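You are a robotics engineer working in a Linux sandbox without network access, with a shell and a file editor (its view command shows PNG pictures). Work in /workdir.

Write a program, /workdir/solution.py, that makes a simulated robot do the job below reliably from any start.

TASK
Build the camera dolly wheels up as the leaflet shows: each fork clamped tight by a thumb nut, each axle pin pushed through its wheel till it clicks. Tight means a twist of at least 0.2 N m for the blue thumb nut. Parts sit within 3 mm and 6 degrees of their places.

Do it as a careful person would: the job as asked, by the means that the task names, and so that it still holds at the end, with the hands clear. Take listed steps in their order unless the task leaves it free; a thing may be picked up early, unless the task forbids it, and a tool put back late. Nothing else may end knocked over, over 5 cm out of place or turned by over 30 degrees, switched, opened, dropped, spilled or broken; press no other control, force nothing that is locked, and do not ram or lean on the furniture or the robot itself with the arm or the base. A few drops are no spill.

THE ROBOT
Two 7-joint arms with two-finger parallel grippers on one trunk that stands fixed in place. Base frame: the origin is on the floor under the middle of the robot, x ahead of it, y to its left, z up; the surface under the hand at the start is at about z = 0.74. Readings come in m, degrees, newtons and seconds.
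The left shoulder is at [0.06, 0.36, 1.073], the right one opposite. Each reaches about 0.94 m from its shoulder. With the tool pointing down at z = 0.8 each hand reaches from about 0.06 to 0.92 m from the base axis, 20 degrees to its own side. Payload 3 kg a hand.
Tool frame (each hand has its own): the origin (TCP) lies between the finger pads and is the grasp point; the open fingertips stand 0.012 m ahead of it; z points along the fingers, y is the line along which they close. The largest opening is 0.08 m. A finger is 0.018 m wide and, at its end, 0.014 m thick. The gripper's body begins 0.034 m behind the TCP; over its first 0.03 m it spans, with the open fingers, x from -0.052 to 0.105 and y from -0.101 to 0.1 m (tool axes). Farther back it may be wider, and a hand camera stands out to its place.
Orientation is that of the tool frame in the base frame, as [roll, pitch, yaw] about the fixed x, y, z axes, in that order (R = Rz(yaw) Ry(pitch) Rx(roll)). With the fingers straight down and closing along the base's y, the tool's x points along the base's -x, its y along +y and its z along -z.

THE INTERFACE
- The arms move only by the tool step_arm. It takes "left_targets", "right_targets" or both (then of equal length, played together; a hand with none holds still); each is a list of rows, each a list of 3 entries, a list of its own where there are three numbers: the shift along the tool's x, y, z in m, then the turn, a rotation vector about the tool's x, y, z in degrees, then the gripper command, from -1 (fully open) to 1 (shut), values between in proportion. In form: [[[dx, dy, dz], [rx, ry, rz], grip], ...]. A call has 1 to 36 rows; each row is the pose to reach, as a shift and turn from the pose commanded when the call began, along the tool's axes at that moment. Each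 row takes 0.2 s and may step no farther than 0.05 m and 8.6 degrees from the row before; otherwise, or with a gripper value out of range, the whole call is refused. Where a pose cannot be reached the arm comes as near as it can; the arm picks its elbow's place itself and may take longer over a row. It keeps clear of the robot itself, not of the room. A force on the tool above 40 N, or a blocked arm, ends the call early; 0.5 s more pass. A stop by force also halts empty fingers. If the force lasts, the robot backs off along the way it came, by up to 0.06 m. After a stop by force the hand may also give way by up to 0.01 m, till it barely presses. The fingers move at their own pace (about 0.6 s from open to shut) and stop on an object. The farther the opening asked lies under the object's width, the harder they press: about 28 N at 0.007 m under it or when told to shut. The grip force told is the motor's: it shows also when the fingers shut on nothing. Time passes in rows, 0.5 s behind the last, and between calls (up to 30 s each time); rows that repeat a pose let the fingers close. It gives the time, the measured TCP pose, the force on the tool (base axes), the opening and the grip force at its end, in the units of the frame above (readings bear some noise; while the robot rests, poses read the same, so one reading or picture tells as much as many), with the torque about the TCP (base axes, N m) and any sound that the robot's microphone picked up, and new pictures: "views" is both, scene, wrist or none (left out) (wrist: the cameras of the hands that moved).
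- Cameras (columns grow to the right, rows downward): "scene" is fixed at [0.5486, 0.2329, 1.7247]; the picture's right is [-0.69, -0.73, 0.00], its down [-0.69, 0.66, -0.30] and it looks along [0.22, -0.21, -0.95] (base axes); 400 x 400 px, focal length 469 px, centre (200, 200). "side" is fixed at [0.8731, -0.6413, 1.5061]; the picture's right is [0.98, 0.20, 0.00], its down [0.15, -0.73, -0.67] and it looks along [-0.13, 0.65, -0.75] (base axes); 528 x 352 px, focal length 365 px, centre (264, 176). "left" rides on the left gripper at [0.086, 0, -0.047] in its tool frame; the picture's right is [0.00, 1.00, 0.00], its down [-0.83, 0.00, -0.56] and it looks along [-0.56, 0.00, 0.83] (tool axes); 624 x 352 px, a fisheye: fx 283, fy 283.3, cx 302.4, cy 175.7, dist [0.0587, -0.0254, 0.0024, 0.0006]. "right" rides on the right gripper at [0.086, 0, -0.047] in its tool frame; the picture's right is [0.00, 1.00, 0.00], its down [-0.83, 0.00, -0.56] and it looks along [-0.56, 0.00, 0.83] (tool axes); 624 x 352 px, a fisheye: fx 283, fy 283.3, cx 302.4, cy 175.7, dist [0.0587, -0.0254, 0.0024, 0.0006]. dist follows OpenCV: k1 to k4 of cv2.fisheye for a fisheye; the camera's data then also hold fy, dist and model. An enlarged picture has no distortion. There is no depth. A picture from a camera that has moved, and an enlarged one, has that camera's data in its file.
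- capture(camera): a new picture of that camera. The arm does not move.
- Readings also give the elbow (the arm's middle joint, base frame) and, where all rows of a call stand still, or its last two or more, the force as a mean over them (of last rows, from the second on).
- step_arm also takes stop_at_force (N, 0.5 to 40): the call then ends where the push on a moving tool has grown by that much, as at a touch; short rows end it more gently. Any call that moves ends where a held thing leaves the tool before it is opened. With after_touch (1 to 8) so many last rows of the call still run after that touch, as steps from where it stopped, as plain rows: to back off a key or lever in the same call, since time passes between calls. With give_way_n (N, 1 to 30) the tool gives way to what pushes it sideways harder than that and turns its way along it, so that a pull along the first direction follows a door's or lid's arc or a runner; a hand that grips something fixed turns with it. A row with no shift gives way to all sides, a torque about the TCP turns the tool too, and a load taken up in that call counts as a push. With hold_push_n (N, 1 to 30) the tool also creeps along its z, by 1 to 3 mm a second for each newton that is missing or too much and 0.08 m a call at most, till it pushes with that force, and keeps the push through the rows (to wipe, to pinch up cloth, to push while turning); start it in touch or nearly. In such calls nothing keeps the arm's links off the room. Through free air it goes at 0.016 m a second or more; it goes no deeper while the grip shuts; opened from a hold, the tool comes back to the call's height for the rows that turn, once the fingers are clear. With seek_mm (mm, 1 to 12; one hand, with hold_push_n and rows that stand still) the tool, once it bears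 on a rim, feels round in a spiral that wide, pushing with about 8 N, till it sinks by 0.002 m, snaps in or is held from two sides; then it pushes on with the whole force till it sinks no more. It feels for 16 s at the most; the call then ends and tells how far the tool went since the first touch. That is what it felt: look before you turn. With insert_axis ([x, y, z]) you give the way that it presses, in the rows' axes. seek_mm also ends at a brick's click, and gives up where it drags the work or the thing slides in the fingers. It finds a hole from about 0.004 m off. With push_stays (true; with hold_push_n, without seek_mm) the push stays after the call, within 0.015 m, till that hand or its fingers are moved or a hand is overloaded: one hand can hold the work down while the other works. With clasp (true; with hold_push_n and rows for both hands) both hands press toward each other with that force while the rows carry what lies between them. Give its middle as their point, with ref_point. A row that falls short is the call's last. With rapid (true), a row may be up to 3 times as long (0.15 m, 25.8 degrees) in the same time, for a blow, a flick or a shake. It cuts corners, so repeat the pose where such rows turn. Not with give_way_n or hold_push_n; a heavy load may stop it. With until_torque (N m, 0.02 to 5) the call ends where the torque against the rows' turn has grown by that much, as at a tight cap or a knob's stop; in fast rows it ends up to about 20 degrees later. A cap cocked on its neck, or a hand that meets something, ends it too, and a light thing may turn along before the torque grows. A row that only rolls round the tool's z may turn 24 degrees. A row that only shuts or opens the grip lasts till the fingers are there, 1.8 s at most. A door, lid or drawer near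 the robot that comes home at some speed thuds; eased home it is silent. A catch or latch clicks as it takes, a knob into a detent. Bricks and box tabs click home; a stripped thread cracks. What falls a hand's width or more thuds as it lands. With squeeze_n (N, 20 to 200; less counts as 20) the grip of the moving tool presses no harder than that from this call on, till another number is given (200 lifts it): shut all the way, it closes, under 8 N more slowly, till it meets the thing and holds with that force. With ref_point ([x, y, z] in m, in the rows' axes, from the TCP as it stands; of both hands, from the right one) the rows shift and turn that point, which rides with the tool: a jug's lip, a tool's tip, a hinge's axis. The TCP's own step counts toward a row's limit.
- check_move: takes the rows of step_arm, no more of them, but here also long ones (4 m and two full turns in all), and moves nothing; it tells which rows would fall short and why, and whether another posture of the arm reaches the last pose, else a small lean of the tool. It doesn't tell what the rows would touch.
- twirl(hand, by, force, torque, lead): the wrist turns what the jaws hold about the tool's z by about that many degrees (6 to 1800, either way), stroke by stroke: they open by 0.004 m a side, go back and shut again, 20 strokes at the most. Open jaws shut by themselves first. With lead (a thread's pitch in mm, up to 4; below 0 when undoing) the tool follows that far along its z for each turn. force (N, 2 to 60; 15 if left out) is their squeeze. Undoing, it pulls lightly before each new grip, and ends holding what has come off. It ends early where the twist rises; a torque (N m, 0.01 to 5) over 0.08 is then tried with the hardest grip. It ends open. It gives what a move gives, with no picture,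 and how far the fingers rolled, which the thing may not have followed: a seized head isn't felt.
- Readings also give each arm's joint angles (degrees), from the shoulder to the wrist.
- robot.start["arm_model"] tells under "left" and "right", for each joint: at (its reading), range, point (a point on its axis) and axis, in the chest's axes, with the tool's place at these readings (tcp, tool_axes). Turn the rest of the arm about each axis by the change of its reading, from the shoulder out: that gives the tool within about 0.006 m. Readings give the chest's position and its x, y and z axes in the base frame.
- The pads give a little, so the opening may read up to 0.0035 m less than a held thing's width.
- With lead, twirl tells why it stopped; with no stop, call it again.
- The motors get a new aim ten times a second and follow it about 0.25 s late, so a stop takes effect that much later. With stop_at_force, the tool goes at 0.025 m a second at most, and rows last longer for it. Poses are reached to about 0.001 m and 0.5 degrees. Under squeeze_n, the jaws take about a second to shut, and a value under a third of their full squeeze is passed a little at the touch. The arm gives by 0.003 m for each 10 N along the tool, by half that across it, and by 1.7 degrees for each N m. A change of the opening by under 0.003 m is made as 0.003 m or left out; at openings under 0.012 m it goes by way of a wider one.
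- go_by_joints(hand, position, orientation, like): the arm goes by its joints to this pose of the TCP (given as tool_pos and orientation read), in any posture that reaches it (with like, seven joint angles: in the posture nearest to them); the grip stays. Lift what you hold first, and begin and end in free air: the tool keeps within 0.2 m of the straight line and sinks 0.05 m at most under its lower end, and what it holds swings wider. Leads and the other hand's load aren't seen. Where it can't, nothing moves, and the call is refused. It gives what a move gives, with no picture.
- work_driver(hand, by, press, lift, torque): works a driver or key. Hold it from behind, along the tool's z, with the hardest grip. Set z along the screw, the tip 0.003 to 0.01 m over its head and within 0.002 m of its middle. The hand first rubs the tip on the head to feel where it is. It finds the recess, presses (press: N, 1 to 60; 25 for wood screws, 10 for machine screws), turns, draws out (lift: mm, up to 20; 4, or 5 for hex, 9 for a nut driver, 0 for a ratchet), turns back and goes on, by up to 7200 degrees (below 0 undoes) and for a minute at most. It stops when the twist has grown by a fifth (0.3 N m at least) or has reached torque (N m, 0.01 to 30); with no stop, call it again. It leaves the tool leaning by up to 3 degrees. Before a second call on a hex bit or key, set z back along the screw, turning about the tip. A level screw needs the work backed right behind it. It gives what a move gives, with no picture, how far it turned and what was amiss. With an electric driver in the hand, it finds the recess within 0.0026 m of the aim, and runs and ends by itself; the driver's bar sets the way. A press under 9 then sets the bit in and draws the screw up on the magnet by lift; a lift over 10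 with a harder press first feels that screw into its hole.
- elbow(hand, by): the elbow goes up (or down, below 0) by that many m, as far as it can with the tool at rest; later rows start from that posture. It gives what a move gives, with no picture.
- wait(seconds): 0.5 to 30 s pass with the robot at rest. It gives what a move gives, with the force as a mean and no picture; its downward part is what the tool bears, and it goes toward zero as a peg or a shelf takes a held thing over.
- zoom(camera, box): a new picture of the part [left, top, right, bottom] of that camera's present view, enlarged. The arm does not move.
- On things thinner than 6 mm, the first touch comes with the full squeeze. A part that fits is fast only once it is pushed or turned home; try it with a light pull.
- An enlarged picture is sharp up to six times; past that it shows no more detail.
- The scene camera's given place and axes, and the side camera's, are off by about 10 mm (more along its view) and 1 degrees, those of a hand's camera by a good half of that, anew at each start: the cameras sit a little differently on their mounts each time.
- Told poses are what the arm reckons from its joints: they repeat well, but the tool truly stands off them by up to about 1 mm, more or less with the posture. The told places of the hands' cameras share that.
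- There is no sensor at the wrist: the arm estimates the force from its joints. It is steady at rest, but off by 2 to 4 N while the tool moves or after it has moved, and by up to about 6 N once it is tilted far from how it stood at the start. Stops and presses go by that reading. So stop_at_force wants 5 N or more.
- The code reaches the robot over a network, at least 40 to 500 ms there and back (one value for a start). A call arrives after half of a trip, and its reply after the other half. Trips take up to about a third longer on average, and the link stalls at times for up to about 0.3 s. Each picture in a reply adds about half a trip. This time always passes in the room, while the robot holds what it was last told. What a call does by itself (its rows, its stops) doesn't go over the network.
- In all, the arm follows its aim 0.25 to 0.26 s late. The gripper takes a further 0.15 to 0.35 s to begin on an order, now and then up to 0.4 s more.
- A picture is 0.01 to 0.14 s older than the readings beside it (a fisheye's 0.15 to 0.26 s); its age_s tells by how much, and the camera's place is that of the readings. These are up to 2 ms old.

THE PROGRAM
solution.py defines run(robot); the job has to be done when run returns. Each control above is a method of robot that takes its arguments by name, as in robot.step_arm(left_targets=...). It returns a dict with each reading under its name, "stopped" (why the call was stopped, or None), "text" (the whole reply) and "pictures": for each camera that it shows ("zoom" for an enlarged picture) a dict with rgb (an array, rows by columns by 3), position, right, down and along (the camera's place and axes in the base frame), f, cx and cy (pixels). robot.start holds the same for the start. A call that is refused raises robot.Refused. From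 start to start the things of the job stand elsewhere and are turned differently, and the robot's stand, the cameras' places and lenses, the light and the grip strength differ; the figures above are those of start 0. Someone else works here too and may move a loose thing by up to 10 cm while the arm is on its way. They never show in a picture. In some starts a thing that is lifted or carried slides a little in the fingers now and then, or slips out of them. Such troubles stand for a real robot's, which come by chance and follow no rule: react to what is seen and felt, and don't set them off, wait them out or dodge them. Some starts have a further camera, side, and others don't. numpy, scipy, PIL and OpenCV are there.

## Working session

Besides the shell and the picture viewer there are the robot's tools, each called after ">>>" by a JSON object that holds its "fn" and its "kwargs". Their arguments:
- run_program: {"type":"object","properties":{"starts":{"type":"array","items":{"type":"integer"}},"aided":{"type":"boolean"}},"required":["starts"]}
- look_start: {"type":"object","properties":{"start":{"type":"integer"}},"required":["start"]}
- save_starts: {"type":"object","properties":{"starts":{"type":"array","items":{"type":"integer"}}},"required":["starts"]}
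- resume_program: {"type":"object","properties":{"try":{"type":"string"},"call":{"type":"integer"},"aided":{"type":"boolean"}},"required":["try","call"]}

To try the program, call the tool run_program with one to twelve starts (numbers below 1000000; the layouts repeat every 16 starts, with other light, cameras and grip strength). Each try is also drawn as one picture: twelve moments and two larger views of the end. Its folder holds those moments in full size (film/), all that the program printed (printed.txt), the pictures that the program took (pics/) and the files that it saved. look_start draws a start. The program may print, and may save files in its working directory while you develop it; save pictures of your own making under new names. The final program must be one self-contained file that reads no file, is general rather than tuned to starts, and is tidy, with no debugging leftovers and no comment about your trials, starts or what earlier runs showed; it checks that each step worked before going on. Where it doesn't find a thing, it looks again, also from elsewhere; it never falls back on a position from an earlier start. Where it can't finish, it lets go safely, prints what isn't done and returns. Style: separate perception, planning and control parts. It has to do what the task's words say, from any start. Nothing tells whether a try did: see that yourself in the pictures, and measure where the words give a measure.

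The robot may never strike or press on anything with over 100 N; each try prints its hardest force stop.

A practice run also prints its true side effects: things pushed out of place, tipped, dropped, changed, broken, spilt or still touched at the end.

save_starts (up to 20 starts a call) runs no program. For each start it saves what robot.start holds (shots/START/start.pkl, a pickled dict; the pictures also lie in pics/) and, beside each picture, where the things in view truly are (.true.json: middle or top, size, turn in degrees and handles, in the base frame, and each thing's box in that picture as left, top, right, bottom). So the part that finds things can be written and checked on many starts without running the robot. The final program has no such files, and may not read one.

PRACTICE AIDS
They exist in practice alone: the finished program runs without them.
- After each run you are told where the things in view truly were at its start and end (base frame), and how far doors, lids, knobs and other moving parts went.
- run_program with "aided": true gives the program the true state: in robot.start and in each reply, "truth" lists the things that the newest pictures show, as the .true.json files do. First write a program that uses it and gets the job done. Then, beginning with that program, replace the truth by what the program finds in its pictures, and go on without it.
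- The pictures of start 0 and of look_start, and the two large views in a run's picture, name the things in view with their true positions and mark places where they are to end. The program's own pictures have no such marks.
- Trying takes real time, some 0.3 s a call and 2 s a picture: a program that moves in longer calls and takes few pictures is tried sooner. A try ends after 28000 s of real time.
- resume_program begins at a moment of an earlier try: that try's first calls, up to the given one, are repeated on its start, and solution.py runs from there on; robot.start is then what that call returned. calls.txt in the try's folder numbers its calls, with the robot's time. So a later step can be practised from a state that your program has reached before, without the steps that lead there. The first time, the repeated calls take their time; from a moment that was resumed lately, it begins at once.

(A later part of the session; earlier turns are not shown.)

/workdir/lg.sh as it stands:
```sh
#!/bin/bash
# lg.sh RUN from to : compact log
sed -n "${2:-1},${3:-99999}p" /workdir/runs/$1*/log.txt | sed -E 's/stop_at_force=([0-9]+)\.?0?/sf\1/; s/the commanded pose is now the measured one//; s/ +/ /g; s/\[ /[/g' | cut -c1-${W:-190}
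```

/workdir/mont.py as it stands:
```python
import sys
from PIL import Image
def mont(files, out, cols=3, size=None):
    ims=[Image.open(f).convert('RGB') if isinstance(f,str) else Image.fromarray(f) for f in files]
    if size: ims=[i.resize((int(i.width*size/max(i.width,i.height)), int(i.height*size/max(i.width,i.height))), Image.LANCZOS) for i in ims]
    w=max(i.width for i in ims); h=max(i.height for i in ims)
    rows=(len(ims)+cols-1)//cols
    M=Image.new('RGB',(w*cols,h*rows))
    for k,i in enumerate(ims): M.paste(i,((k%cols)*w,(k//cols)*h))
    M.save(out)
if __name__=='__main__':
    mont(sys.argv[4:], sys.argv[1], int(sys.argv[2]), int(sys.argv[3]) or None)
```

View /workdir/runs/037_start53/film.png

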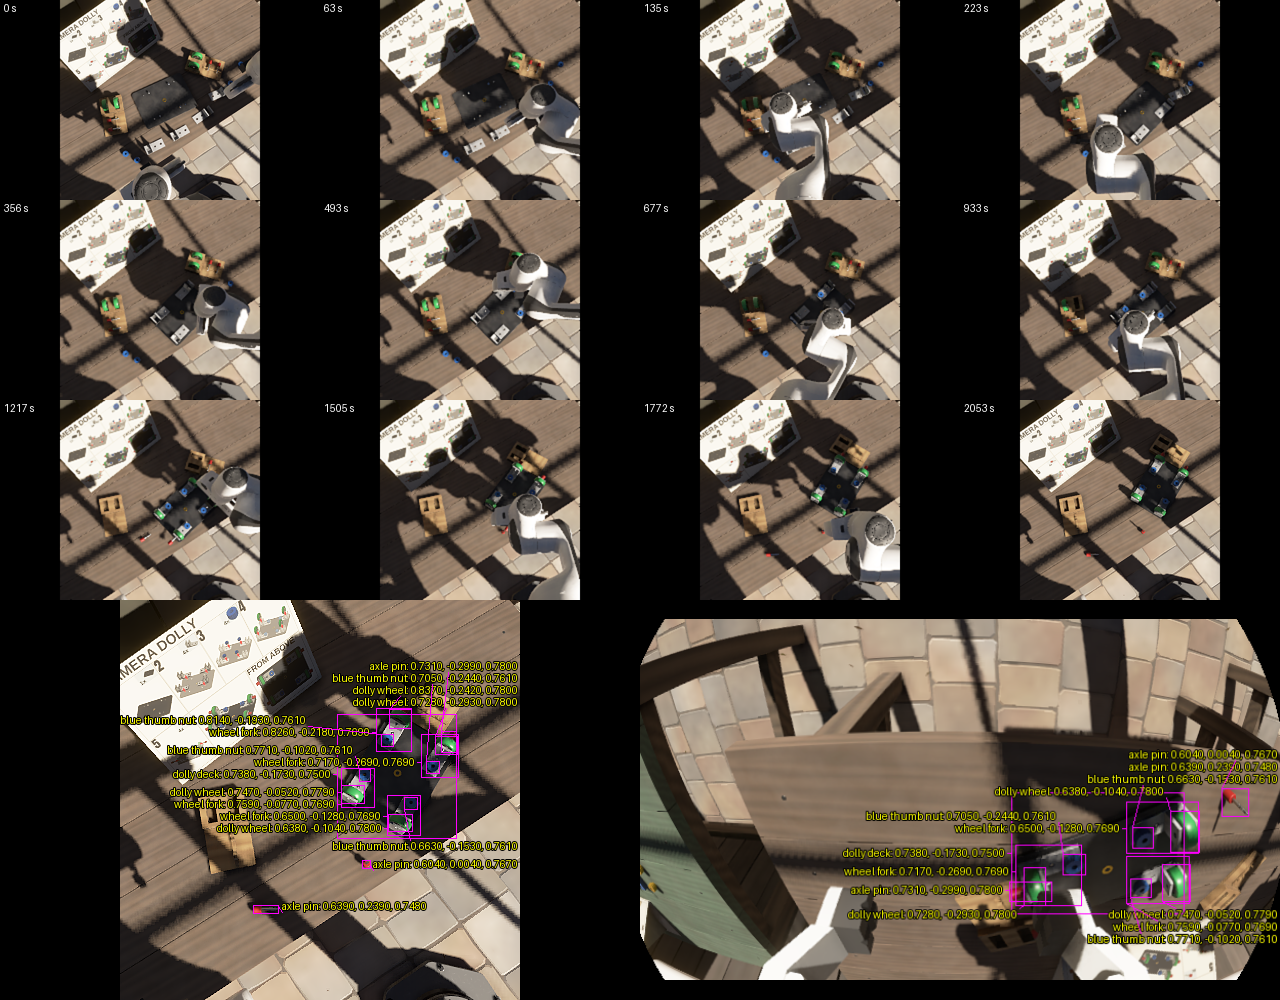

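```bash
cd /workdir; W=200 ./lg.sh 037_start53 738 900
```

```text
1027.2 #495 l 2 [707.8 49.6 843.4] hd7/0 F [-0.7 1.8 -1. ] Tz 0.13 w27.6/0 j7 28.4 
1027.2 #496 relocate p61 fork 0.72 [-0.9 -1. 0. -0. -0. -0. ] at [727.7 16.5 748. ] 96.9 
1027.2 #496 along_its_way p61 wheel 0.73 [0.4 -0.1 -0.8 -0. -0.3 -0.1]
1027.2 #496 ==== advance [3, 3, 3, 3] deck [674.2 -40.4] 96.9
1027.2 #496 == mount left pin [816.8 242. 755.5] near left
1027.2 #496 == seize left pin [816.8 242. 755.5] 
1031.9 #497 l 17 [819.7 250.6 822.7] hd-110/0 F [0.1 1.5 0.9] Tz 0.15 w27.6/0 j7 -97.1 
1031.9 #498 relocate p62 pin 0.80 [1.5 -0.5 -0. 0. -0. -1.7] at [817.8 243.2 755.5] 67.9 col1
1033.3 #499 l 2 [820.6 252. 790.3] hd-112/0 F [0.5 1.7 -0.7] Tz 0.1 w27.6/0 j7 -99.5 
1035.7 #500 l 9 sf8 [822. 251.4 762.1] hd-112/0 F [0.5 2.1 -0.2] Tz 0.17 w27.6/0 j7 -98.8 
1037.3 #501 l 2 [822. 251.4 762.2] hd-112/0 F [0.6 2. -0.1] Tz 0.14 w14.4/41 j7 -98.8 
1038.7 #502 l 4 [821.5 251.4 794.5] hd-112/0 F [0.5 2.1 -0.7] Tz 0.04 w14.4/40 j7 -98.7 
1038.7 #502 == place_pin left near left
1038.7 #502 == bring left near left
1042.4 #503 l 15 [602.7 45.9 833.6] hd-83/0 F [0. 1.2 -1.1] Tz 0.0 w14.4/39 j7 -48.2 
1042.4 #504 held_pose p63 pin 0.57 [3.1 0.1 0.6 0. -9.8 -0. ] at [603.3 39.9 827.4] 96.4 col1
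1042.4 #504 relocate p63 fork 0.71 [-1. 0. -0. 0. 0. 0.5] at [608.7 0.9 748. ] 97.4 
1045.0 #505 l 7 [593.1 123.2 784.8] hd-82/10 F [-0.6 0.1 -1. ] Tz 0.12 w14.4/40 j7 -64.2 
1046.0 #506 l 2 [593.6 116.1 784.7] hd-82/10 F [0.3 2.5 -0.8] Tz 0.05 w14.4/40 j7 -63.4 
1048.2 #507 l 8 sf15 [597.3 93.3 785.7] hd-82/10 F [-3.3 8.6 0.8] Tz -0.04 w14.4/40 j7 -61.1 
1048.2 #507 == pin_has_entered left near left
1048.2 #508 along_its_way p64 hole 0.00 [0. 0. 0. 0. 0. 0.]
1048.2 #508 -> pin_has_entered False
1050.3 #509 l 6 [593.3 120.6 829.8] hd-83/10 F [-0.5 1.2 -0.9] Tz 0.06 w14.4/40 j7 -64.1 
1050.3 #509 == bring left near left
1051.9 #510 l 5 [602.3 51.4 838.1] hd-82/10 F [0.2 1.9 -0.5] Tz 0.01 w14.4/40 j7 -56.1 
1051.9 #511 held_pose p65 pin 0.70 [-6.4 0.5 1.1 -0. 27.3 -0.1] at [603.5 38. 834.2] 97.3 col1
1051.9 #511 relocate p65 fork 0.10 [-0.3 2. 0. 0. -0. -1.5] at [606.8 0.4 748. ] 95.9 
1051.9 #511 == find_deck
1056.2 #512 l 14 [612.4 -38.4 984.8] hd-0/10 F [1.4 2.1 -1. ] Tz 0.04 w14.4/40 j7 31.8 
1056.2 #513 detect p66 deck 9.7s 0.29[683.2 -62.1 747.9]/99/t0
1068.7 #514 l 13 [626.7 3.3 830.9] hd-80/18 F [0.2 2.8 0.9] Tz 0.07 w14.4/40 j7 -35.2 
1068.7 #515 held_pose p67 pin 0.66 [0. 0.4 -0.2 -0. -4.1 -0.2] at [627.5 -6.8 821. ] 99.5 col1
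1068.7 #515 relocate p67 fork 0.75 [2. 2.3 0. 0. 0. 0.9] at [613.2 -21. 748. ] 100.3 
1068.7 #515 !! bring the pin has swung in the fingers
1068.7 #515 == free_hand
1070.7 #516 l 2 [626.7 3.3 831. ] hd-80/18 F [0.3 2.8 0.9] Tz 0.1 w14.4/40 j7 -35.2 
1070.7 #516 == lay_down left
1073.9 #517 l 10 [670.8 169.6 782.3] hd-90/15 F [0.6 2.9 -0.1] Tz 0.06 w14.4/40 j7 -53.7 
1076.5 #518 l 9 sf8 [671. 169.5 756.2] hd-90/15 F [0.4 0.6 0.2] Tz -0.02 w14.4/40 j7 -53.0 TOUCH9 
1077.7 #519 l 2 [671. 169.5 756.7] hd-90/15 F [1.2 1.5 -0.1] Tz 0.04 w24.6/0 j7 -53.1 
1079.1 #520 l 4 [671.5 159.2 795. ] hd-90/15 F [1. 2.8 0. ] Tz -0.07 w24.6/0 j7 -53.5 
1079.1 #520 == find_deck
1081.5 #521 l 9 [648.3 17.2 979.3] hd-65/5 F [0.7 1.3 -1.3] Tz 0.0 w79.5/0 j7 -30.4 
1081.5 #522 detect p68 deck 8.2s 0.24[681. -59.6 748. ]/99/t0 0.13[831.7 -202.1 748. ]/95/t0
1081.5 #522 ==== advance [3, 3, 3, 3] deck [681. -59.6] 99.3
1081.5 #522 == search pin 
1092.4 #523 l 14 [624.8 144.8 911.6] hd30/0 F [0.3 2.2 0.2] Tz -0.02 w79.5/0 j7 48.5 
1092.4 #524 detect_stray p69 pin 7.1s 0.69[778. 245.7 755.5]/71/t0 0.52[667.6 151.9 755.5]/88/t0 0.63[672. 153.7 748.1]/100/t20 0.63[781.1 248.5 752.8]/69/t0 0.47[659.6 169.6 766.7]/-128/t56 0.38[756.
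1103.4 #525 l 20 [691.1 172.1 916.2] hd-127/8 F [1.3 1.5 0.8] Tz 0.05 w79.5/0 j7 -97.6 
1104.4 #526 l 2 [694.1 174.2 916.5] hd-135/8 F [0. 2. 0.7] Tz 0.01 w79.5/0 j7 -104.7 
1104.4 #527 detect_stray p70 pin 3.0s 0.59[674.4 157.2 755.5]/88/t0 0.63[671.4 154.4 746.5]/87/t0 0.34[690.2 168. 789.5]/71/t26
1104.4 #527 -> search True
1104.4 #527 ==== advance [3, 3, 3, 3] deck [681. -59.6] 99.3
1104.4 #527 == mount left pin [777. 256.4 755.5] near left
1104.4 #527 == seize left pin [777. 256.4 755.5] 
1109.8 #528 l 7 [780.6 264.3 823.2] hd-110/0 F [0.2 1.7 0.1] Tz 0.13 w27.6/0 j7 -97.4 
1109.8 #529 relocate p71 pin 0.84 [1.6 -1.1 0. -0. -0. -1.8] at [778.6 257.6 755.5] 68.2 col1
1111.2 #530 l 2 [780.8 265.6 790.1] hd-112/0 F [0.8 1.3 0.7] Tz 0.02 w27.6/0 j7 -99.0 
1113.6 #531 l 9 sf8 [782.3 265.7 762.5] hd-112/0 F [0.1 0.7 1.4] Tz 0.13 w27.6/0 j7 -99.0 
1115.0 #532 l 2 [782.3 265.7 762.6] hd-112/0 F [-0.2 0.9 1.4] Tz 0.12 w14.4/41 j7 -99.0 
1116.4 #533 l 4 [782.7 265.7 794.6] hd-112/0 F [0.6 1.7 -0.6] Tz -0.18 w14.4/40 j7 -99.0 
1116.4 #533 == place_pin left near left
1116.4 #533 == bring left near left
1120.1 #534 l 15 [605.6 23.3 834.2] hd-81/0 F [-0.3 2.2 -0.1] Tz 0.07 w14.4/40 j7 -45.2 
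1120.1 #535 held_pose p72 pin 0.47 [-0. 0.1 0.1 0. -0.8 -0.1] at [606.9 14.4 827.2] 98.9 col1
1120.1 #535 relocate p72 fork 0.76 [-1.5 0.4 0. -0. -0. 1.2] at [613.5 -21.6 748. ] 100.6 
1123.2 #536 l 7 [590.8 102. 786.1] hd-79/1 F [0.5 0.6 -0.9] Tz 0.06 w14.4/40 j7 -49.0 
1124.2 #537 l 2 [591.5 94.1 787.3] hd-79/1 F [0.7 2.3 -1.3] Tz 0.11 w14.4/40 j7 -48.5 
1126.2 #538 l 8 sf15 [594.7 78.2 786.8] hd-79/1 F [-0.2 1.6 -1.4] Tz 0.2 w14.4/40 j7 -47.6 TOUCH7 
1126.2 #538 == pin_has_entered left near left
1126.2 #539 along_its_way p73 hole 0.38 [-1.8 0. -0. -0. 0. 0. ]
1126.2 #539 -> pin_has_entered True
1128.0 #540 l 2 [594.7 78.4 786.9] hd-79/1 F [-0.2 1.7 -0.7] Tz 0.21 w24.6/0 j7 -47.6 
1129.4 #541 l 4 [595.2 79.4 826.8] hd-79/1 F [0.4 2.4 0.6] Tz -0.16 w24.6/0 j7 -48.1 
1129.4 #541 == finish_pin left near left
1132.6 #542 l 13 [621.2 15.3 843.5] hd-170/0 F [0.3 2. -0.3] Tz -0.01 w24.6/0 j7 -124.4 
1132.6 #543 relocate p74 fork 0.73 [-1.8 -0.7 -0. -0. -0. 0.6] at [614.6 -23.2 748. ] 101.2 
1132.6 #543 along_its_way p74 pin 0.18 [17.7 0. 0. -0. -0. 0. ]
1138.7 #544 l 20 [595.2 10.3 842.9] hd-6/0 F [0.4 1.9 -0.3] Tz 0.05 w24.6/0 j7 24.6 
1140.0 #545 l 3 [592.6 10.4 843. ] hd10/0 F [-0.8 1.8 0.4] Tz -0.01 w24.6/0 j7 39.1 
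1140.0 #546 relocate p75 fork 0.69 [-0.7 0.1 0.1 -0. -0. -0.5] at [614.7 -24. 748.1] 100.7 
1140.0 #546 along_its_way p75 pin 0.17 [23.9 -0.1 0.1 -0. 0. 0. ]
1145.6 #547 l 20 [615.1 14.2 842.3] hd-151/0 F [0.9 2. -0.5] Tz 0.11 w24.6/0 j7 -107.5 
1147.7 #548 l 7 [622. 15.2 842.3] hd161/0 F [-0.6 1.9 -0.6] Tz 0.11 w24.6/0 j7 -151.2 
1147.7 #549 relocate p76 fork 0.81 [0.6 -0.4 -0.1 -0. -0. 0.2] at [614.9 -23.3 747.9] 100.9 
1147.7 #549 along_its_way p76 pin 0.27 [4.8 0.2 0.1 -0. 0.1 0. ]
1153.3 #550 l 20 [601.2 11.2 843.6] hd-34/0 F [-0.3 2.5 0.6] Tz -0.01 w24.6/0 j7 -1.6 
1156.0 #551 l 10 [592. 10.3 843.5] hd41/0 F [0.4 1.9 -0.8] Tz 0.1 w24.6/0 j7 66.4 
1156.0 #552 relocate p77 fork 0.74 [-0.6 0.7 0. 0. -0. -0.2] at [614.4 -24.1 748. ] 100.7 
1156.0 #552 along_its_way p77 pin 0.00 [6.3 -0. -0. 0. -0. 0. ]
1156.0 #552 !! finish_pin no pin is seen at the near left site
1156.0 #552 == free_hand
1156.0 #552 == find_deck
1159.8 #553 l 11 [550. 3.3 944.2] hd-25/12 F [-0.7 0.5 -0.5] Tz 0.02 w80.1/0 j7 13.0 
1159.8 #554 detect p78 deck 11.3s 0.26[684. -61.7 748. ]/99/t0 0.15[830. -194.3 748. ]/87/t0
1173.2 #555 l 7 [613. -59. 1002.9] hd-0/10 F [0.4 1.5 -1.2] Tz 0.12 w80.1/0 j7 31.8 
1173.2 #556 detect p79 deck 8.3s 0.26[684.2 -63. 748. ]/99/t0 0.15[849.1 -269.7 748. ]/36/t0
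1173.2 #556 ==== advance [3, 3, 3, 3] deck [684.2 -63. ] 99.5
1173.2 #556 == search pin 
1184.3 #557 l 10 [594.7 46.3 915.7] hd-65/5 F [0.4 2.2 1.2] Tz 0.09 w80.1/0 j7 -32.1 
1184.3 #558 detect_stray p80 pin 4.9s 0.54[602.6 57.2 755.5]/99/t0 0.63[599. 60.3 776.2]/99/t15 0.45[604.7 55.1 742.7]/97/t5
1192.5 #559 l 14 [564.3 35.8 911.1] hd31/0 F [0.6 1.5 -0.4] Tz -0.11 w80.1/0 j7 57.9 
1192.5 #560 detect_stray p81 pin 7.1s 0.60[668.9 145.1 755.5]/92/t0 0.40[610.4 70. 755.5]/110/t0 0.58[650.3 128. 776.8]/161/t47 0.57[671.7 147.7 752.3]/93/t0 0.52[604.4 71.7 762.7]/162/t48
1192.5 #560 -> search True
1192.5 #560 ==== advance [3, 3, 3, 3] deck [684.2 -63. ] 99.5
1192.5 #560 == mount right pin [767.8 -302. 755.5] near right
1192.5 #560 == seize right pin [767.8 -302. 755.5] 
1203.0 #561 l 12 [521. 399.8 961.3] hd-0/0 F [1. 2.2 -0.3] Tz 0.1 w80.1/0 j7 -1.9 
1207.3 #562 r 18 [773.3 -307.7 823.7] hd130/0 F [-0.5 0.4 1.7] Tz -0.09 w27.6/0 j7 -109.6 
1207.3 #563 relocate p82 pin 0.86 [0.4 -0.8 0. -0. 0. -0.3] at [767.4 -302.8 755.5] -50.8 col1
1208.7 #564 r 2 [773.2 -310.6 790.5] hd129/0 F [-1.5 0.1 1.5] Tz -0.07 w27.6/0 j7 -109.2 
1211.2 #565 r 9 sf8 [773.6 -309.4 762. ] hd129/0 F [-1.2 0.4 3.6] Tz 0.12 w27.6/0 j7 -107.6 
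1212.6 #566 r 2 [773.6 -309.4 761.9] hd129/0 F [-1.1 0.5 3.7] Tz 0.07 w14.4/40 j7 -107.6 
1214.0 #567 r 4 [773.3 -310.1 793.7] hd129/0 F [-1.2 0. 1. ] Tz 0.08 w14.4/40 j7 -108.0 
1214.0 #567 == place_pin right near right
1214.0 #567 == bring right near right
1216.8 #568 r 11 [640.2 -166.1 834.8] hd100/0 F [-1.2 -0.8 1. ] Tz -0.12 w14.4/40 j7 -64.4 
1216.8 #569 held_pose p83 pin 0.79 [0.1 -0.1 -1.3 -0. -3.7 0.3] at [638.5 -157.3 827.2] -79.7 col1
1216.8 #569 relocate p83 fork 0.62 [0.2 0.5 0. -0. -0. 1.1] at [633.7 -122.4 748. ] -79.4 
1219.6 #570 r 7 [656. -245.5 787.4] hd100/4 F [-1.2 1.2 1. ] Tz -0.01 w14.4/40 j7 -73.7 
1220.6 #571 r 2 [655.4 -238.4 786.7] hd100/4 F [-2.3 0. 0.9] Tz -0.16 w14.4/40 j7 -73.5 
1222.8 #572 r 8 sf15 [651.3 -216. 786.6] hd100/3 F [-1.2 -4.8 -1.3] Tz -0.12 w14.4/40 j7 -71.1 
1222.8 #572 == pin_has_entered right near right
1222.8 #573 along_its_way p84 hole 0.82 [-0.5 0. 0. -0. -0.1 -0. ]
1222.8 #573 -> pin_has_entered True
1225.0 #574 r 2 [651.3 -216. 786.6] hd100/3 F [-0.6 -1.3 0.9] Tz -0.17 w24.6/0 j7 -71.1 
1226.4 #575 r 4 [652. -216.7 827.3] hd100/4 F [-0.6 -0.7 0.9] Tz -0.07 w24.6/0 j7 -73.2 
1226.4 #575 == finish_pin right near right
1229.8 #576 r 14 [654.9 -154.1 842.6] hd-169/0 F [-1. 0.6 2.5] Tz -0.09 w24.6/0 j7 -146.7 
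1229.8 #577 relocate p85 fork 0.79 [-0.8 0.1 -0. -0. -0. -0. ] at [633.7 -121.6 748. ] -79.4 
1229.8 #577 along_its_way p85 pin 0.83 [15.6 0.1 -0.1 0. 0.3 0.2]
1229.8 #577 == squeeze_pin right near right 15.6
1232.1 #578 r 2 [655. -154.1 842.7] hd-169/0 F [-0.9 0.5 2.6] Tz -0.09 w80.1/0 j7 -146.6 
1233.3 #579 r 3 [646.6 -192. 821.6] hd-169/0 F [-1.2 1.8 2. ] Tz -0.07 w80.1/0 j7 -148.1 
1235.5 #580 r 8 sf8 [647. -192.5 795.6] hd-169/0 F [-1.1 0.2 2.8] Tz -0.01 w80.1/0 j7 -146.9 
1242.7 #581 r 9 [646.2 -188.6 795.7] hd-170/0 F [-3.1 -6.9 4.1] Tz 0.15 w47.1/39 j7 -146.1 heard: snap
1243.7 #582 r 2 [646.2 -188.6 795.8] hd-170/0 F [-2.9 -6.8 4.2] Tz 0.13 w47.1/40 j7 -146.1 
1245.6 #583 r 2 [646.1 -188.6 795.7] hd-170/0 F [-1.4 -0.6 2.6] Tz -0.02 w57.0/0 j7 -146.1 
1247.0 #584 r 4 [645.7 -185.1 835.7] hd-170/0 F [-2.2 0.1 0.8] Tz -0.24 w57.0/0 j7 -147.9 
1248.2 #585 r 2 [654.3 -152.5 842.4] hd-169/0 F [-0.8 -0.7 1.3] Tz -0.09 w57.0/0 j7 -146.7 
1248.2 #586 relocate p86 fork 0.74 [4.4 -0.5 0.1 -0. -0. 0.5] at [634. -126. 748.1] -78.9 
1248.2 #586 along_its_way p86 pin 0.86 [-0.1 0.2 -0. 0. 0.1 0.2]
1248.2 #586 ==== advance [3, 4, 3, 3] deck [683.3 -65.4] 101.1
1248.2 #586 == mount right pin [800.8 -275.6 755.5] far right
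1248.2 #586 == seize right pin [800.8 -275.6 755.5] 
1252.2 #587 r 10 [803.8 -285.2 824. ] hd128/2 F [-1. 0.3 2.6] Tz -0.23 w28.2/0 j7 -109.3 
1252.2 #588 relocate p87 pin 0.90 [-0.3 -1.3 0. 0. 0. 0.4] at [799.6 -276.2 755.5] -51.1 col1
1253.6 #589 r 2 [804.8 -283.9 790.2] hd129/2 F [-0.8 0. 1. ] Tz 0.01 w28.2/0 j7 -110.0 
1256.0 #590 r 9 sf8 [804.4 -283.6 761.9] hd129/2 F [-1. -0.1 1.5] Tz 0.11 w28.2/0 j7 -109.5 
1257.3 #591 r 2 [805.2 -284. 762.2] hd129/2 F [-0.5 -0.1 0.8] Tz 0.01 w14.4/40 j7 -109.6 
1258.7 #592 r 4 [804.6 -283.9 793.7] hd129/2 F [-2.2 0.9 0.1] Tz 0.02 w14.4/40 j7 -109.7 
1258.7 #592 == place_pin right far right
1258.7 #592 == bring right far right
1261.1 #593 r 9 [760.2 -146.9 835.6] hd101/1 F [-1.5 0.2 0.5] Tz -0.06 w14.4/40 j7 -71.6 
1261.1 #594 held_pose p88 pin 0.88 [-0. -0.1 -0.3 0. 0.5 -0. ] at [758.2 -137.5 828.7] -78.6 col1
1261.1 #594 relocate p88 fork 0.58 [-0.6 -0.1 0.1 -0. -0. 0.5] at [751.6 -102.4 748.1] -78.4 
1263.8 #595 r 7 [776.4 -225.9 786.2] hd101/1 F [-0.7 -0.3 0.7] Tz -0.02 w14.4/40 j7 -77.6 
1264.9 #596 r 2 [775.6 -218.2 787.7] hd101/1 F [0. 0.8 -0.1] Tz -0.09 w14.4/40 j7 -77.0 
1267.1 #597 r 8 sf15 [770.4 -196.1 787.1] hd102/0 F [-1.9 -4.9 1. ] Tz 0.07 w14.4/40 j7 -75.3 
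1267.1 #597 == pin_has_entered right far right
1267.1 #598 along_its_way p89 hole 0.44 [0.8 0. -0. -0. 0.1 0.1]
1267.1 #598 -> pin_has_entered True
```

```bash
cd /workdir; W=200 ./lg.sh 037_start53 900 1075 | grep -v -E "^[0-9.]+ #[0-9]+ [lr] [0-9]+ \[" 
```

```text
1267.1 #598 -> pin_has_entered True
1270.7 #600 == finish_pin right far right
1273.9 #602 relocate p90 fork 0.73 [0.6 -0.6 0. 0. -0. -0.1] at [751.1 -103.1 748. ] -78.5 
1273.9 #602 along_its_way p90 pin 0.81 [15.6 -0. 0.2 -0. 0.2 0.4]
1273.9 #602 == squeeze_pin right far right 15.6
1280.2 #605 r 8 sf8 [765.7 -173.4 795.2] hd-169/0 F [-0.6 0.1 2.5] Tz -0.21 w80.1/0 j7 -157.7 
1292.7 #611 relocate p91 fork 0.78 [2.9 0.1 0.1 -0. -0. -0.2] at [751.8 -105.9 748.1] -78.7 
1292.7 #611 along_its_way p91 pin 0.73 [0.2 -0. 0.1 0. -0.2 -0.2]
1292.7 #611 ==== advance [3, 4, 3, 4] deck [683.2 -68.7] 101.3
1292.7 #611 == make_way pin
1292.7 #611 == shift pin 
1292.7 #611 == seize left pin [670.4 162. 751.2] 
1306.0 #615 relocate p92 pin 0.73 [1.6 -2. -3.3 -2.5 16. -12.6] at [671.7 165. 748.6] 88.9 col1
1310.7 #617 l 8 sf8 [671.7 174.7 759.7] hd-91/16 F [0.8 0.5 -0.8] Tz 0.13 w27.6/0 j7 -98.1 
1313.5 #619 == lay_down left
1318.7 #621 l 9 sf8 [649.9 257. 760.3] hd-120/20 F [1.2 1.3 0.2] Tz 0.09 w13.8/40 j7 -134.0 TOUCH8 
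1321.6 #623 ==== advance [3, 4, 3, 4] deck [683.2 -68.7] 101.3
1321.6 #623 == search pin 
1323.8 #625 detect_stray p93 pin 4.7s 0.66[639.9 241.2 755.5]/58/t0 0.42[576. 35. 755.5]/81/t0 0.74[639. 240.1 752. ]/58/t2 0.73[590. 50. 772.2]/100/t17 0.32[612.6 84. 777.4]/165/t25 0.31[656.2 263.6 
1332.8 #627 detect_stray p94 pin 2.8s 0.64[630.7 240.2 755.5]/60/t0 0.19[657.3 262.4 755.5]/-158/t0 0.79[635.3 238.9 750.6]/65/t6 0.42[650.2 261.5 749.3]/-171/t38 0.37[608. 269.7 790.8]/-27/t49
1332.8 #627 -> search True
1332.8 #627 ==== advance [3, 4, 3, 4] deck [683.2 -68.7] 101.3
1332.8 #627 == mount left pin [638.9 247. 751.7] near left
1332.8 #627 == seize left pin [638.9 247. 751.7] 
1339.7 #629 relocate p95 pin 0.79 [1. -3.9 -3.1 -0.4 5.4 -7. ] at [643.1 246.7 748.8] 58.8 col1
1343.7 #631 l 8 sf8 [647.6 254.1 756.3] hd-121/1 F [0.9 2.1 0.4] Tz 0.1 w28.2/0 j7 -110.8 
1346.6 #633 == place_pin left near left
1346.6 #633 == bring left near left
1350.0 #635 held_pose p96 pin 0.67 [0. 0.8 -0.5 -0. -0. -0.4] at [606.4 2.4 826.6] 100.8 col1
1350.0 #635 relocate p96 fork 0.67 [0.3 -1.6 0. -0. 0. -0. ] at [616. -30.8 748. ] 101.2 
1356.4 #638 l 9 sf15 [598. 60.8 787.6] hd-78/0 F [-3.1 16.1 8.6] Tz 0.06 w14.4/40 j7 -54.8 
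1356.4 #638 == pin_has_entered left near left
1356.4 #639 along_its_way p97 hole 0.11 [-1.6 0. -0. -0. 0. 0.1]
1356.4 #639 -> pin_has_entered False
1358.7 #640 == bring left near left
1360.5 #642 held_pose p98 pin 0.87 [0.1 -0.1 0.8 -0. 6.5 -0.2] at [610.1 3.3 828.1] 100.8 col1
1360.5 #642 relocate p98 fork 0.20 [0.7 -11.2 -0. 0. 0. -5.5] at [626.9 -27.8 748. ] 95.7 
1360.5 #642 == find_deck
1364.3 #644 detect p99 deck 4.9s 0.22[694.8 -94.7 748. ]/103/t0
1372.4 #646 held_pose p100 pin 0.71 [-0. 0. 0.1 0. 0.1 -0.2] at [633.5 -33.7 832.1] 103.5 col1
1372.4 #646 relocate p100 fork 0.53 [1.5 0.4 0. 0. -0. 0.7] at [624. -58.8 748. ] 104.2 
1378.8 #649 l 9 sf15 [599.9 38.2 788.7] hd-75/7 F [-0.6 3. 3.2] Tz 0.07 w14.7/40 j7 -44.8 TOUCH8 
1378.8 #649 == pin_has_entered left near left
1378.8 #650 along_its_way p101 hole 0.18 [0.3 0. 0. -0. 0. 0.1]
1378.8 #650 -> pin_has_entered False
1380.9 #651 == bring left near left
1382.5 #653 held_pose p102 pin 0.82 [0. -0.1 0.3 0. 6. -0. ] at [617.7 -30.1 824.3] 104.5 col1
1382.5 #653 relocate p102 fork 0.20 [0.4 -1.1 0. 0. 0. 0.9] at [624.9 -58.1 748. ] 105.1 
1382.5 #653 == find_deck
1385.5 #655 detect p103 deck 6.0s 0.17[701.5 -112.6 748. ]/104/t0 0.10[721.5 -267.2 748. ]/168/t0
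1395.4 #657 detect p104 deck 6.0s 0.25[703.1 -113.1 748. ]/104/t0
1405.6 #659 held_pose p105 pin 0.84 [-0. -0. 0.3 0. 0.6 -0. ] at [643.1 -59.3 826.6] 105.2 col1
1405.6 #659 relocate p105 fork 0.60 [-0.1 1.9 0. 0. 0. 2.4] at [630.5 -80.7 748. ] 107.3 
1405.6 #659 !! bring the pin has swung in the fingers
1405.6 #659 == free_hand
1407.3 #660 == lay_down left
1414.0 #662 l 9 sf8 [648.7 252.1 756.8] hd-120/15 F [0.5 1.1 1.3] Tz 0.03 w14.4/40 j7 -88.8 TOUCH9 
1416.9 #664 == find_deck
1421.1 #666 detect p106 deck 6.2s 0.23[701.2 -113.5 748.1]/104/t0 0.15[757.3 -235.1 748. ]/112/t0
1428.8 #668 detect p107 deck 8.5s 0.23[701.1 -113.2 748. ]/104/t0 0.13[757.9 -235. 748. ]/112/t0
1439.7 #670 detect p108 deck 8.0s 0.28[702.9 -113.2 747.9]/104/t0 0.09[750.8 -222.2 748. ]/116/t0
1439.7 #670 ==== advance [3, 4, 3, 4] deck [702.9 -113.2] 104.9
1439.7 #670 == search pin 
1451.2 #672 detect_stray p109 pin 6.3s 0.74[639.6 241.8 755.5]/58/t0 0.79[640.8 239.7 751. ]/59/t2
1451.2 #672 -> search True
1451.2 #672 ==== advance [3, 4, 3, 4] deck [702.9 -113.2] 104.9
1451.2 #672 == mount left pin [645.4 247.5 751.4] near left
1451.2 #672 == seize left pin [645.4 247.5 751.4] 
1460.5 #674 relocate p110 pin 0.80 [-0.1 -1.7 -2.5 0. 1.4 -1.3] at [646.9 246.6 748.8] 58.2 col1
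1464.5 #676 l 9 sf8 [652.4 254.4 755.8] hd-122/1 F [0.6 1.1 -0.2] Tz 0.06 w27.9/0 j7 -113.4 
1467.3 #678 == place_pin left near left
1467.3 #678 == bring left near left
1471.0 #680 held_pose p111 pin 0.77 [0. 1. -1.2 0. 0.4 -0.7] at [622.5 -47.6 827.4] 104.1 col1
1471.0 #680 relocate p111 fork 0.54 [-0.7 2.7 0. 0. 0. 2.1] at [629.6 -81.7 748. ] 107.0 
1477.0 #683 l 9 sf15 [602.5 6.2 787.3] hd-72/0 F [-4.6 11.6 5. ] Tz -0.04 w14.4/40 j7 -45.2 
1477.0 #683 == pin_has_entered left near left
1477.0 #684 along_its_way p112 hole 0.32 [-0.5 0. -0. -0. -0. 0.1]
1477.0 #684 -> pin_has_entered True
1480.8 #686 == finish_pin left near left
1484.0 #688 relocate p113 fork 0.50 [-7.2 -1.5 0. -0. 0. 4.2] at [633.1 -88.1 748. ] 111.2 
1484.0 #688 along_its_way p113 pin 0.00 [23.5 -0.1 -0.1 0. -0. 0.1]
1491.3 #691 relocate p114 fork 0.40 [-0.4 -0.6 0. -0. -0. 0.1] at [633.9 -88.3 748. ] 111.3 
1498.6 #694 relocate p115 fork 0.42 [0.8 -0.6 -0. -0. -0. 0.2] at [633.4 -87.1 748. ] 111.4 
1498.6 #694 along_its_way p115 pin 0.00 [13.9 0.2 0.2 0. -0.1 0.1]
1507.6 #697 relocate p116 fork 0.30 [-0.9 0.4 -0. 0. 0. -0.1] at [633.3 -88.1 748. ] 111.3 
1507.6 #697 !! finish_pin no pin is seen at the near left site
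1507.6 #697 == free_hand
1507.6 #697 == find_deck
1510.2 #699 detect p117 deck 9.6s 0.14[720.7 -146.6 748. ]/108/t0
1522.9 #701 detect p118 deck 10.4s 0.21[717.4 -137. 748. ]/108/t0 0.14[758. -245.1 748. ]/111/t0
1534.9 #703 detect p119 deck 8.4s 0.17[716.8 -137.7 748. ]/104/t0 0.15[754.1 -242.8 748. ]/108/t0
1545.9 #705 detect p120 deck 7.1s 0.25[717.1 -137.4 748. ]/109/t0 0.13[762.5 -232.3 748. ]/107/t0
1545.9 #705 ==== advance [3, 4, 3, 4] deck [717.1 -137.4] 109.1
1545.9 #705 == search pin 
1556.0 #707 detect_stray p121 pin 4.3s 0.49[615.8 -37.5 755.5]/109/t0 0.57[612.9 -32.8 770.8]/110/t12 0.23[613.3 -18.4 742.7]/105/t10
1564.0 #709 detect_stray p122 pin 3.7s 0.36[623.9 -23.1 755.5]/118/t0 0.19[634.8 3.1 755.5]/-159/t0 0.48[612.8 -13.6 777.1]/-155/t31 0.48[634.1 -13.4 738.7]/133/t19
1564.0 #709 -> search True
1564.0 #709 ==== advance [3, 4, 3, 4] deck [717.1 -137.4] 109.1
1564.0 #709 == mount left pin [609.8 -24.5 768.8] near left
1564.0 #709 == seize left pin [609.8 -24.5 768.8] 
1571.7 #711 relocate p123 pin 0.65 [0.5 0.4 4.8 0.7 1.3 -0.7] at [608.9 -23.2 773.4] 109.5 col1
1575.7 #713 l 8 sf8 [605.6 -13.6 777.9] hd-70/14 F [0.1 0.4 1.1] Tz 0.08 w28.5/0 j7 -56.2 
1578.5 #715 == place_pin left near left
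```

```bash
cd /workdir; R=runs/037_start53/ov; python3 mont.py m1.png 3 520 $R/063.jpg $R/064.png $R/072.jpg $R/073.jpg $R/074.jpg $R/075.png
```

```text
(no output)
```

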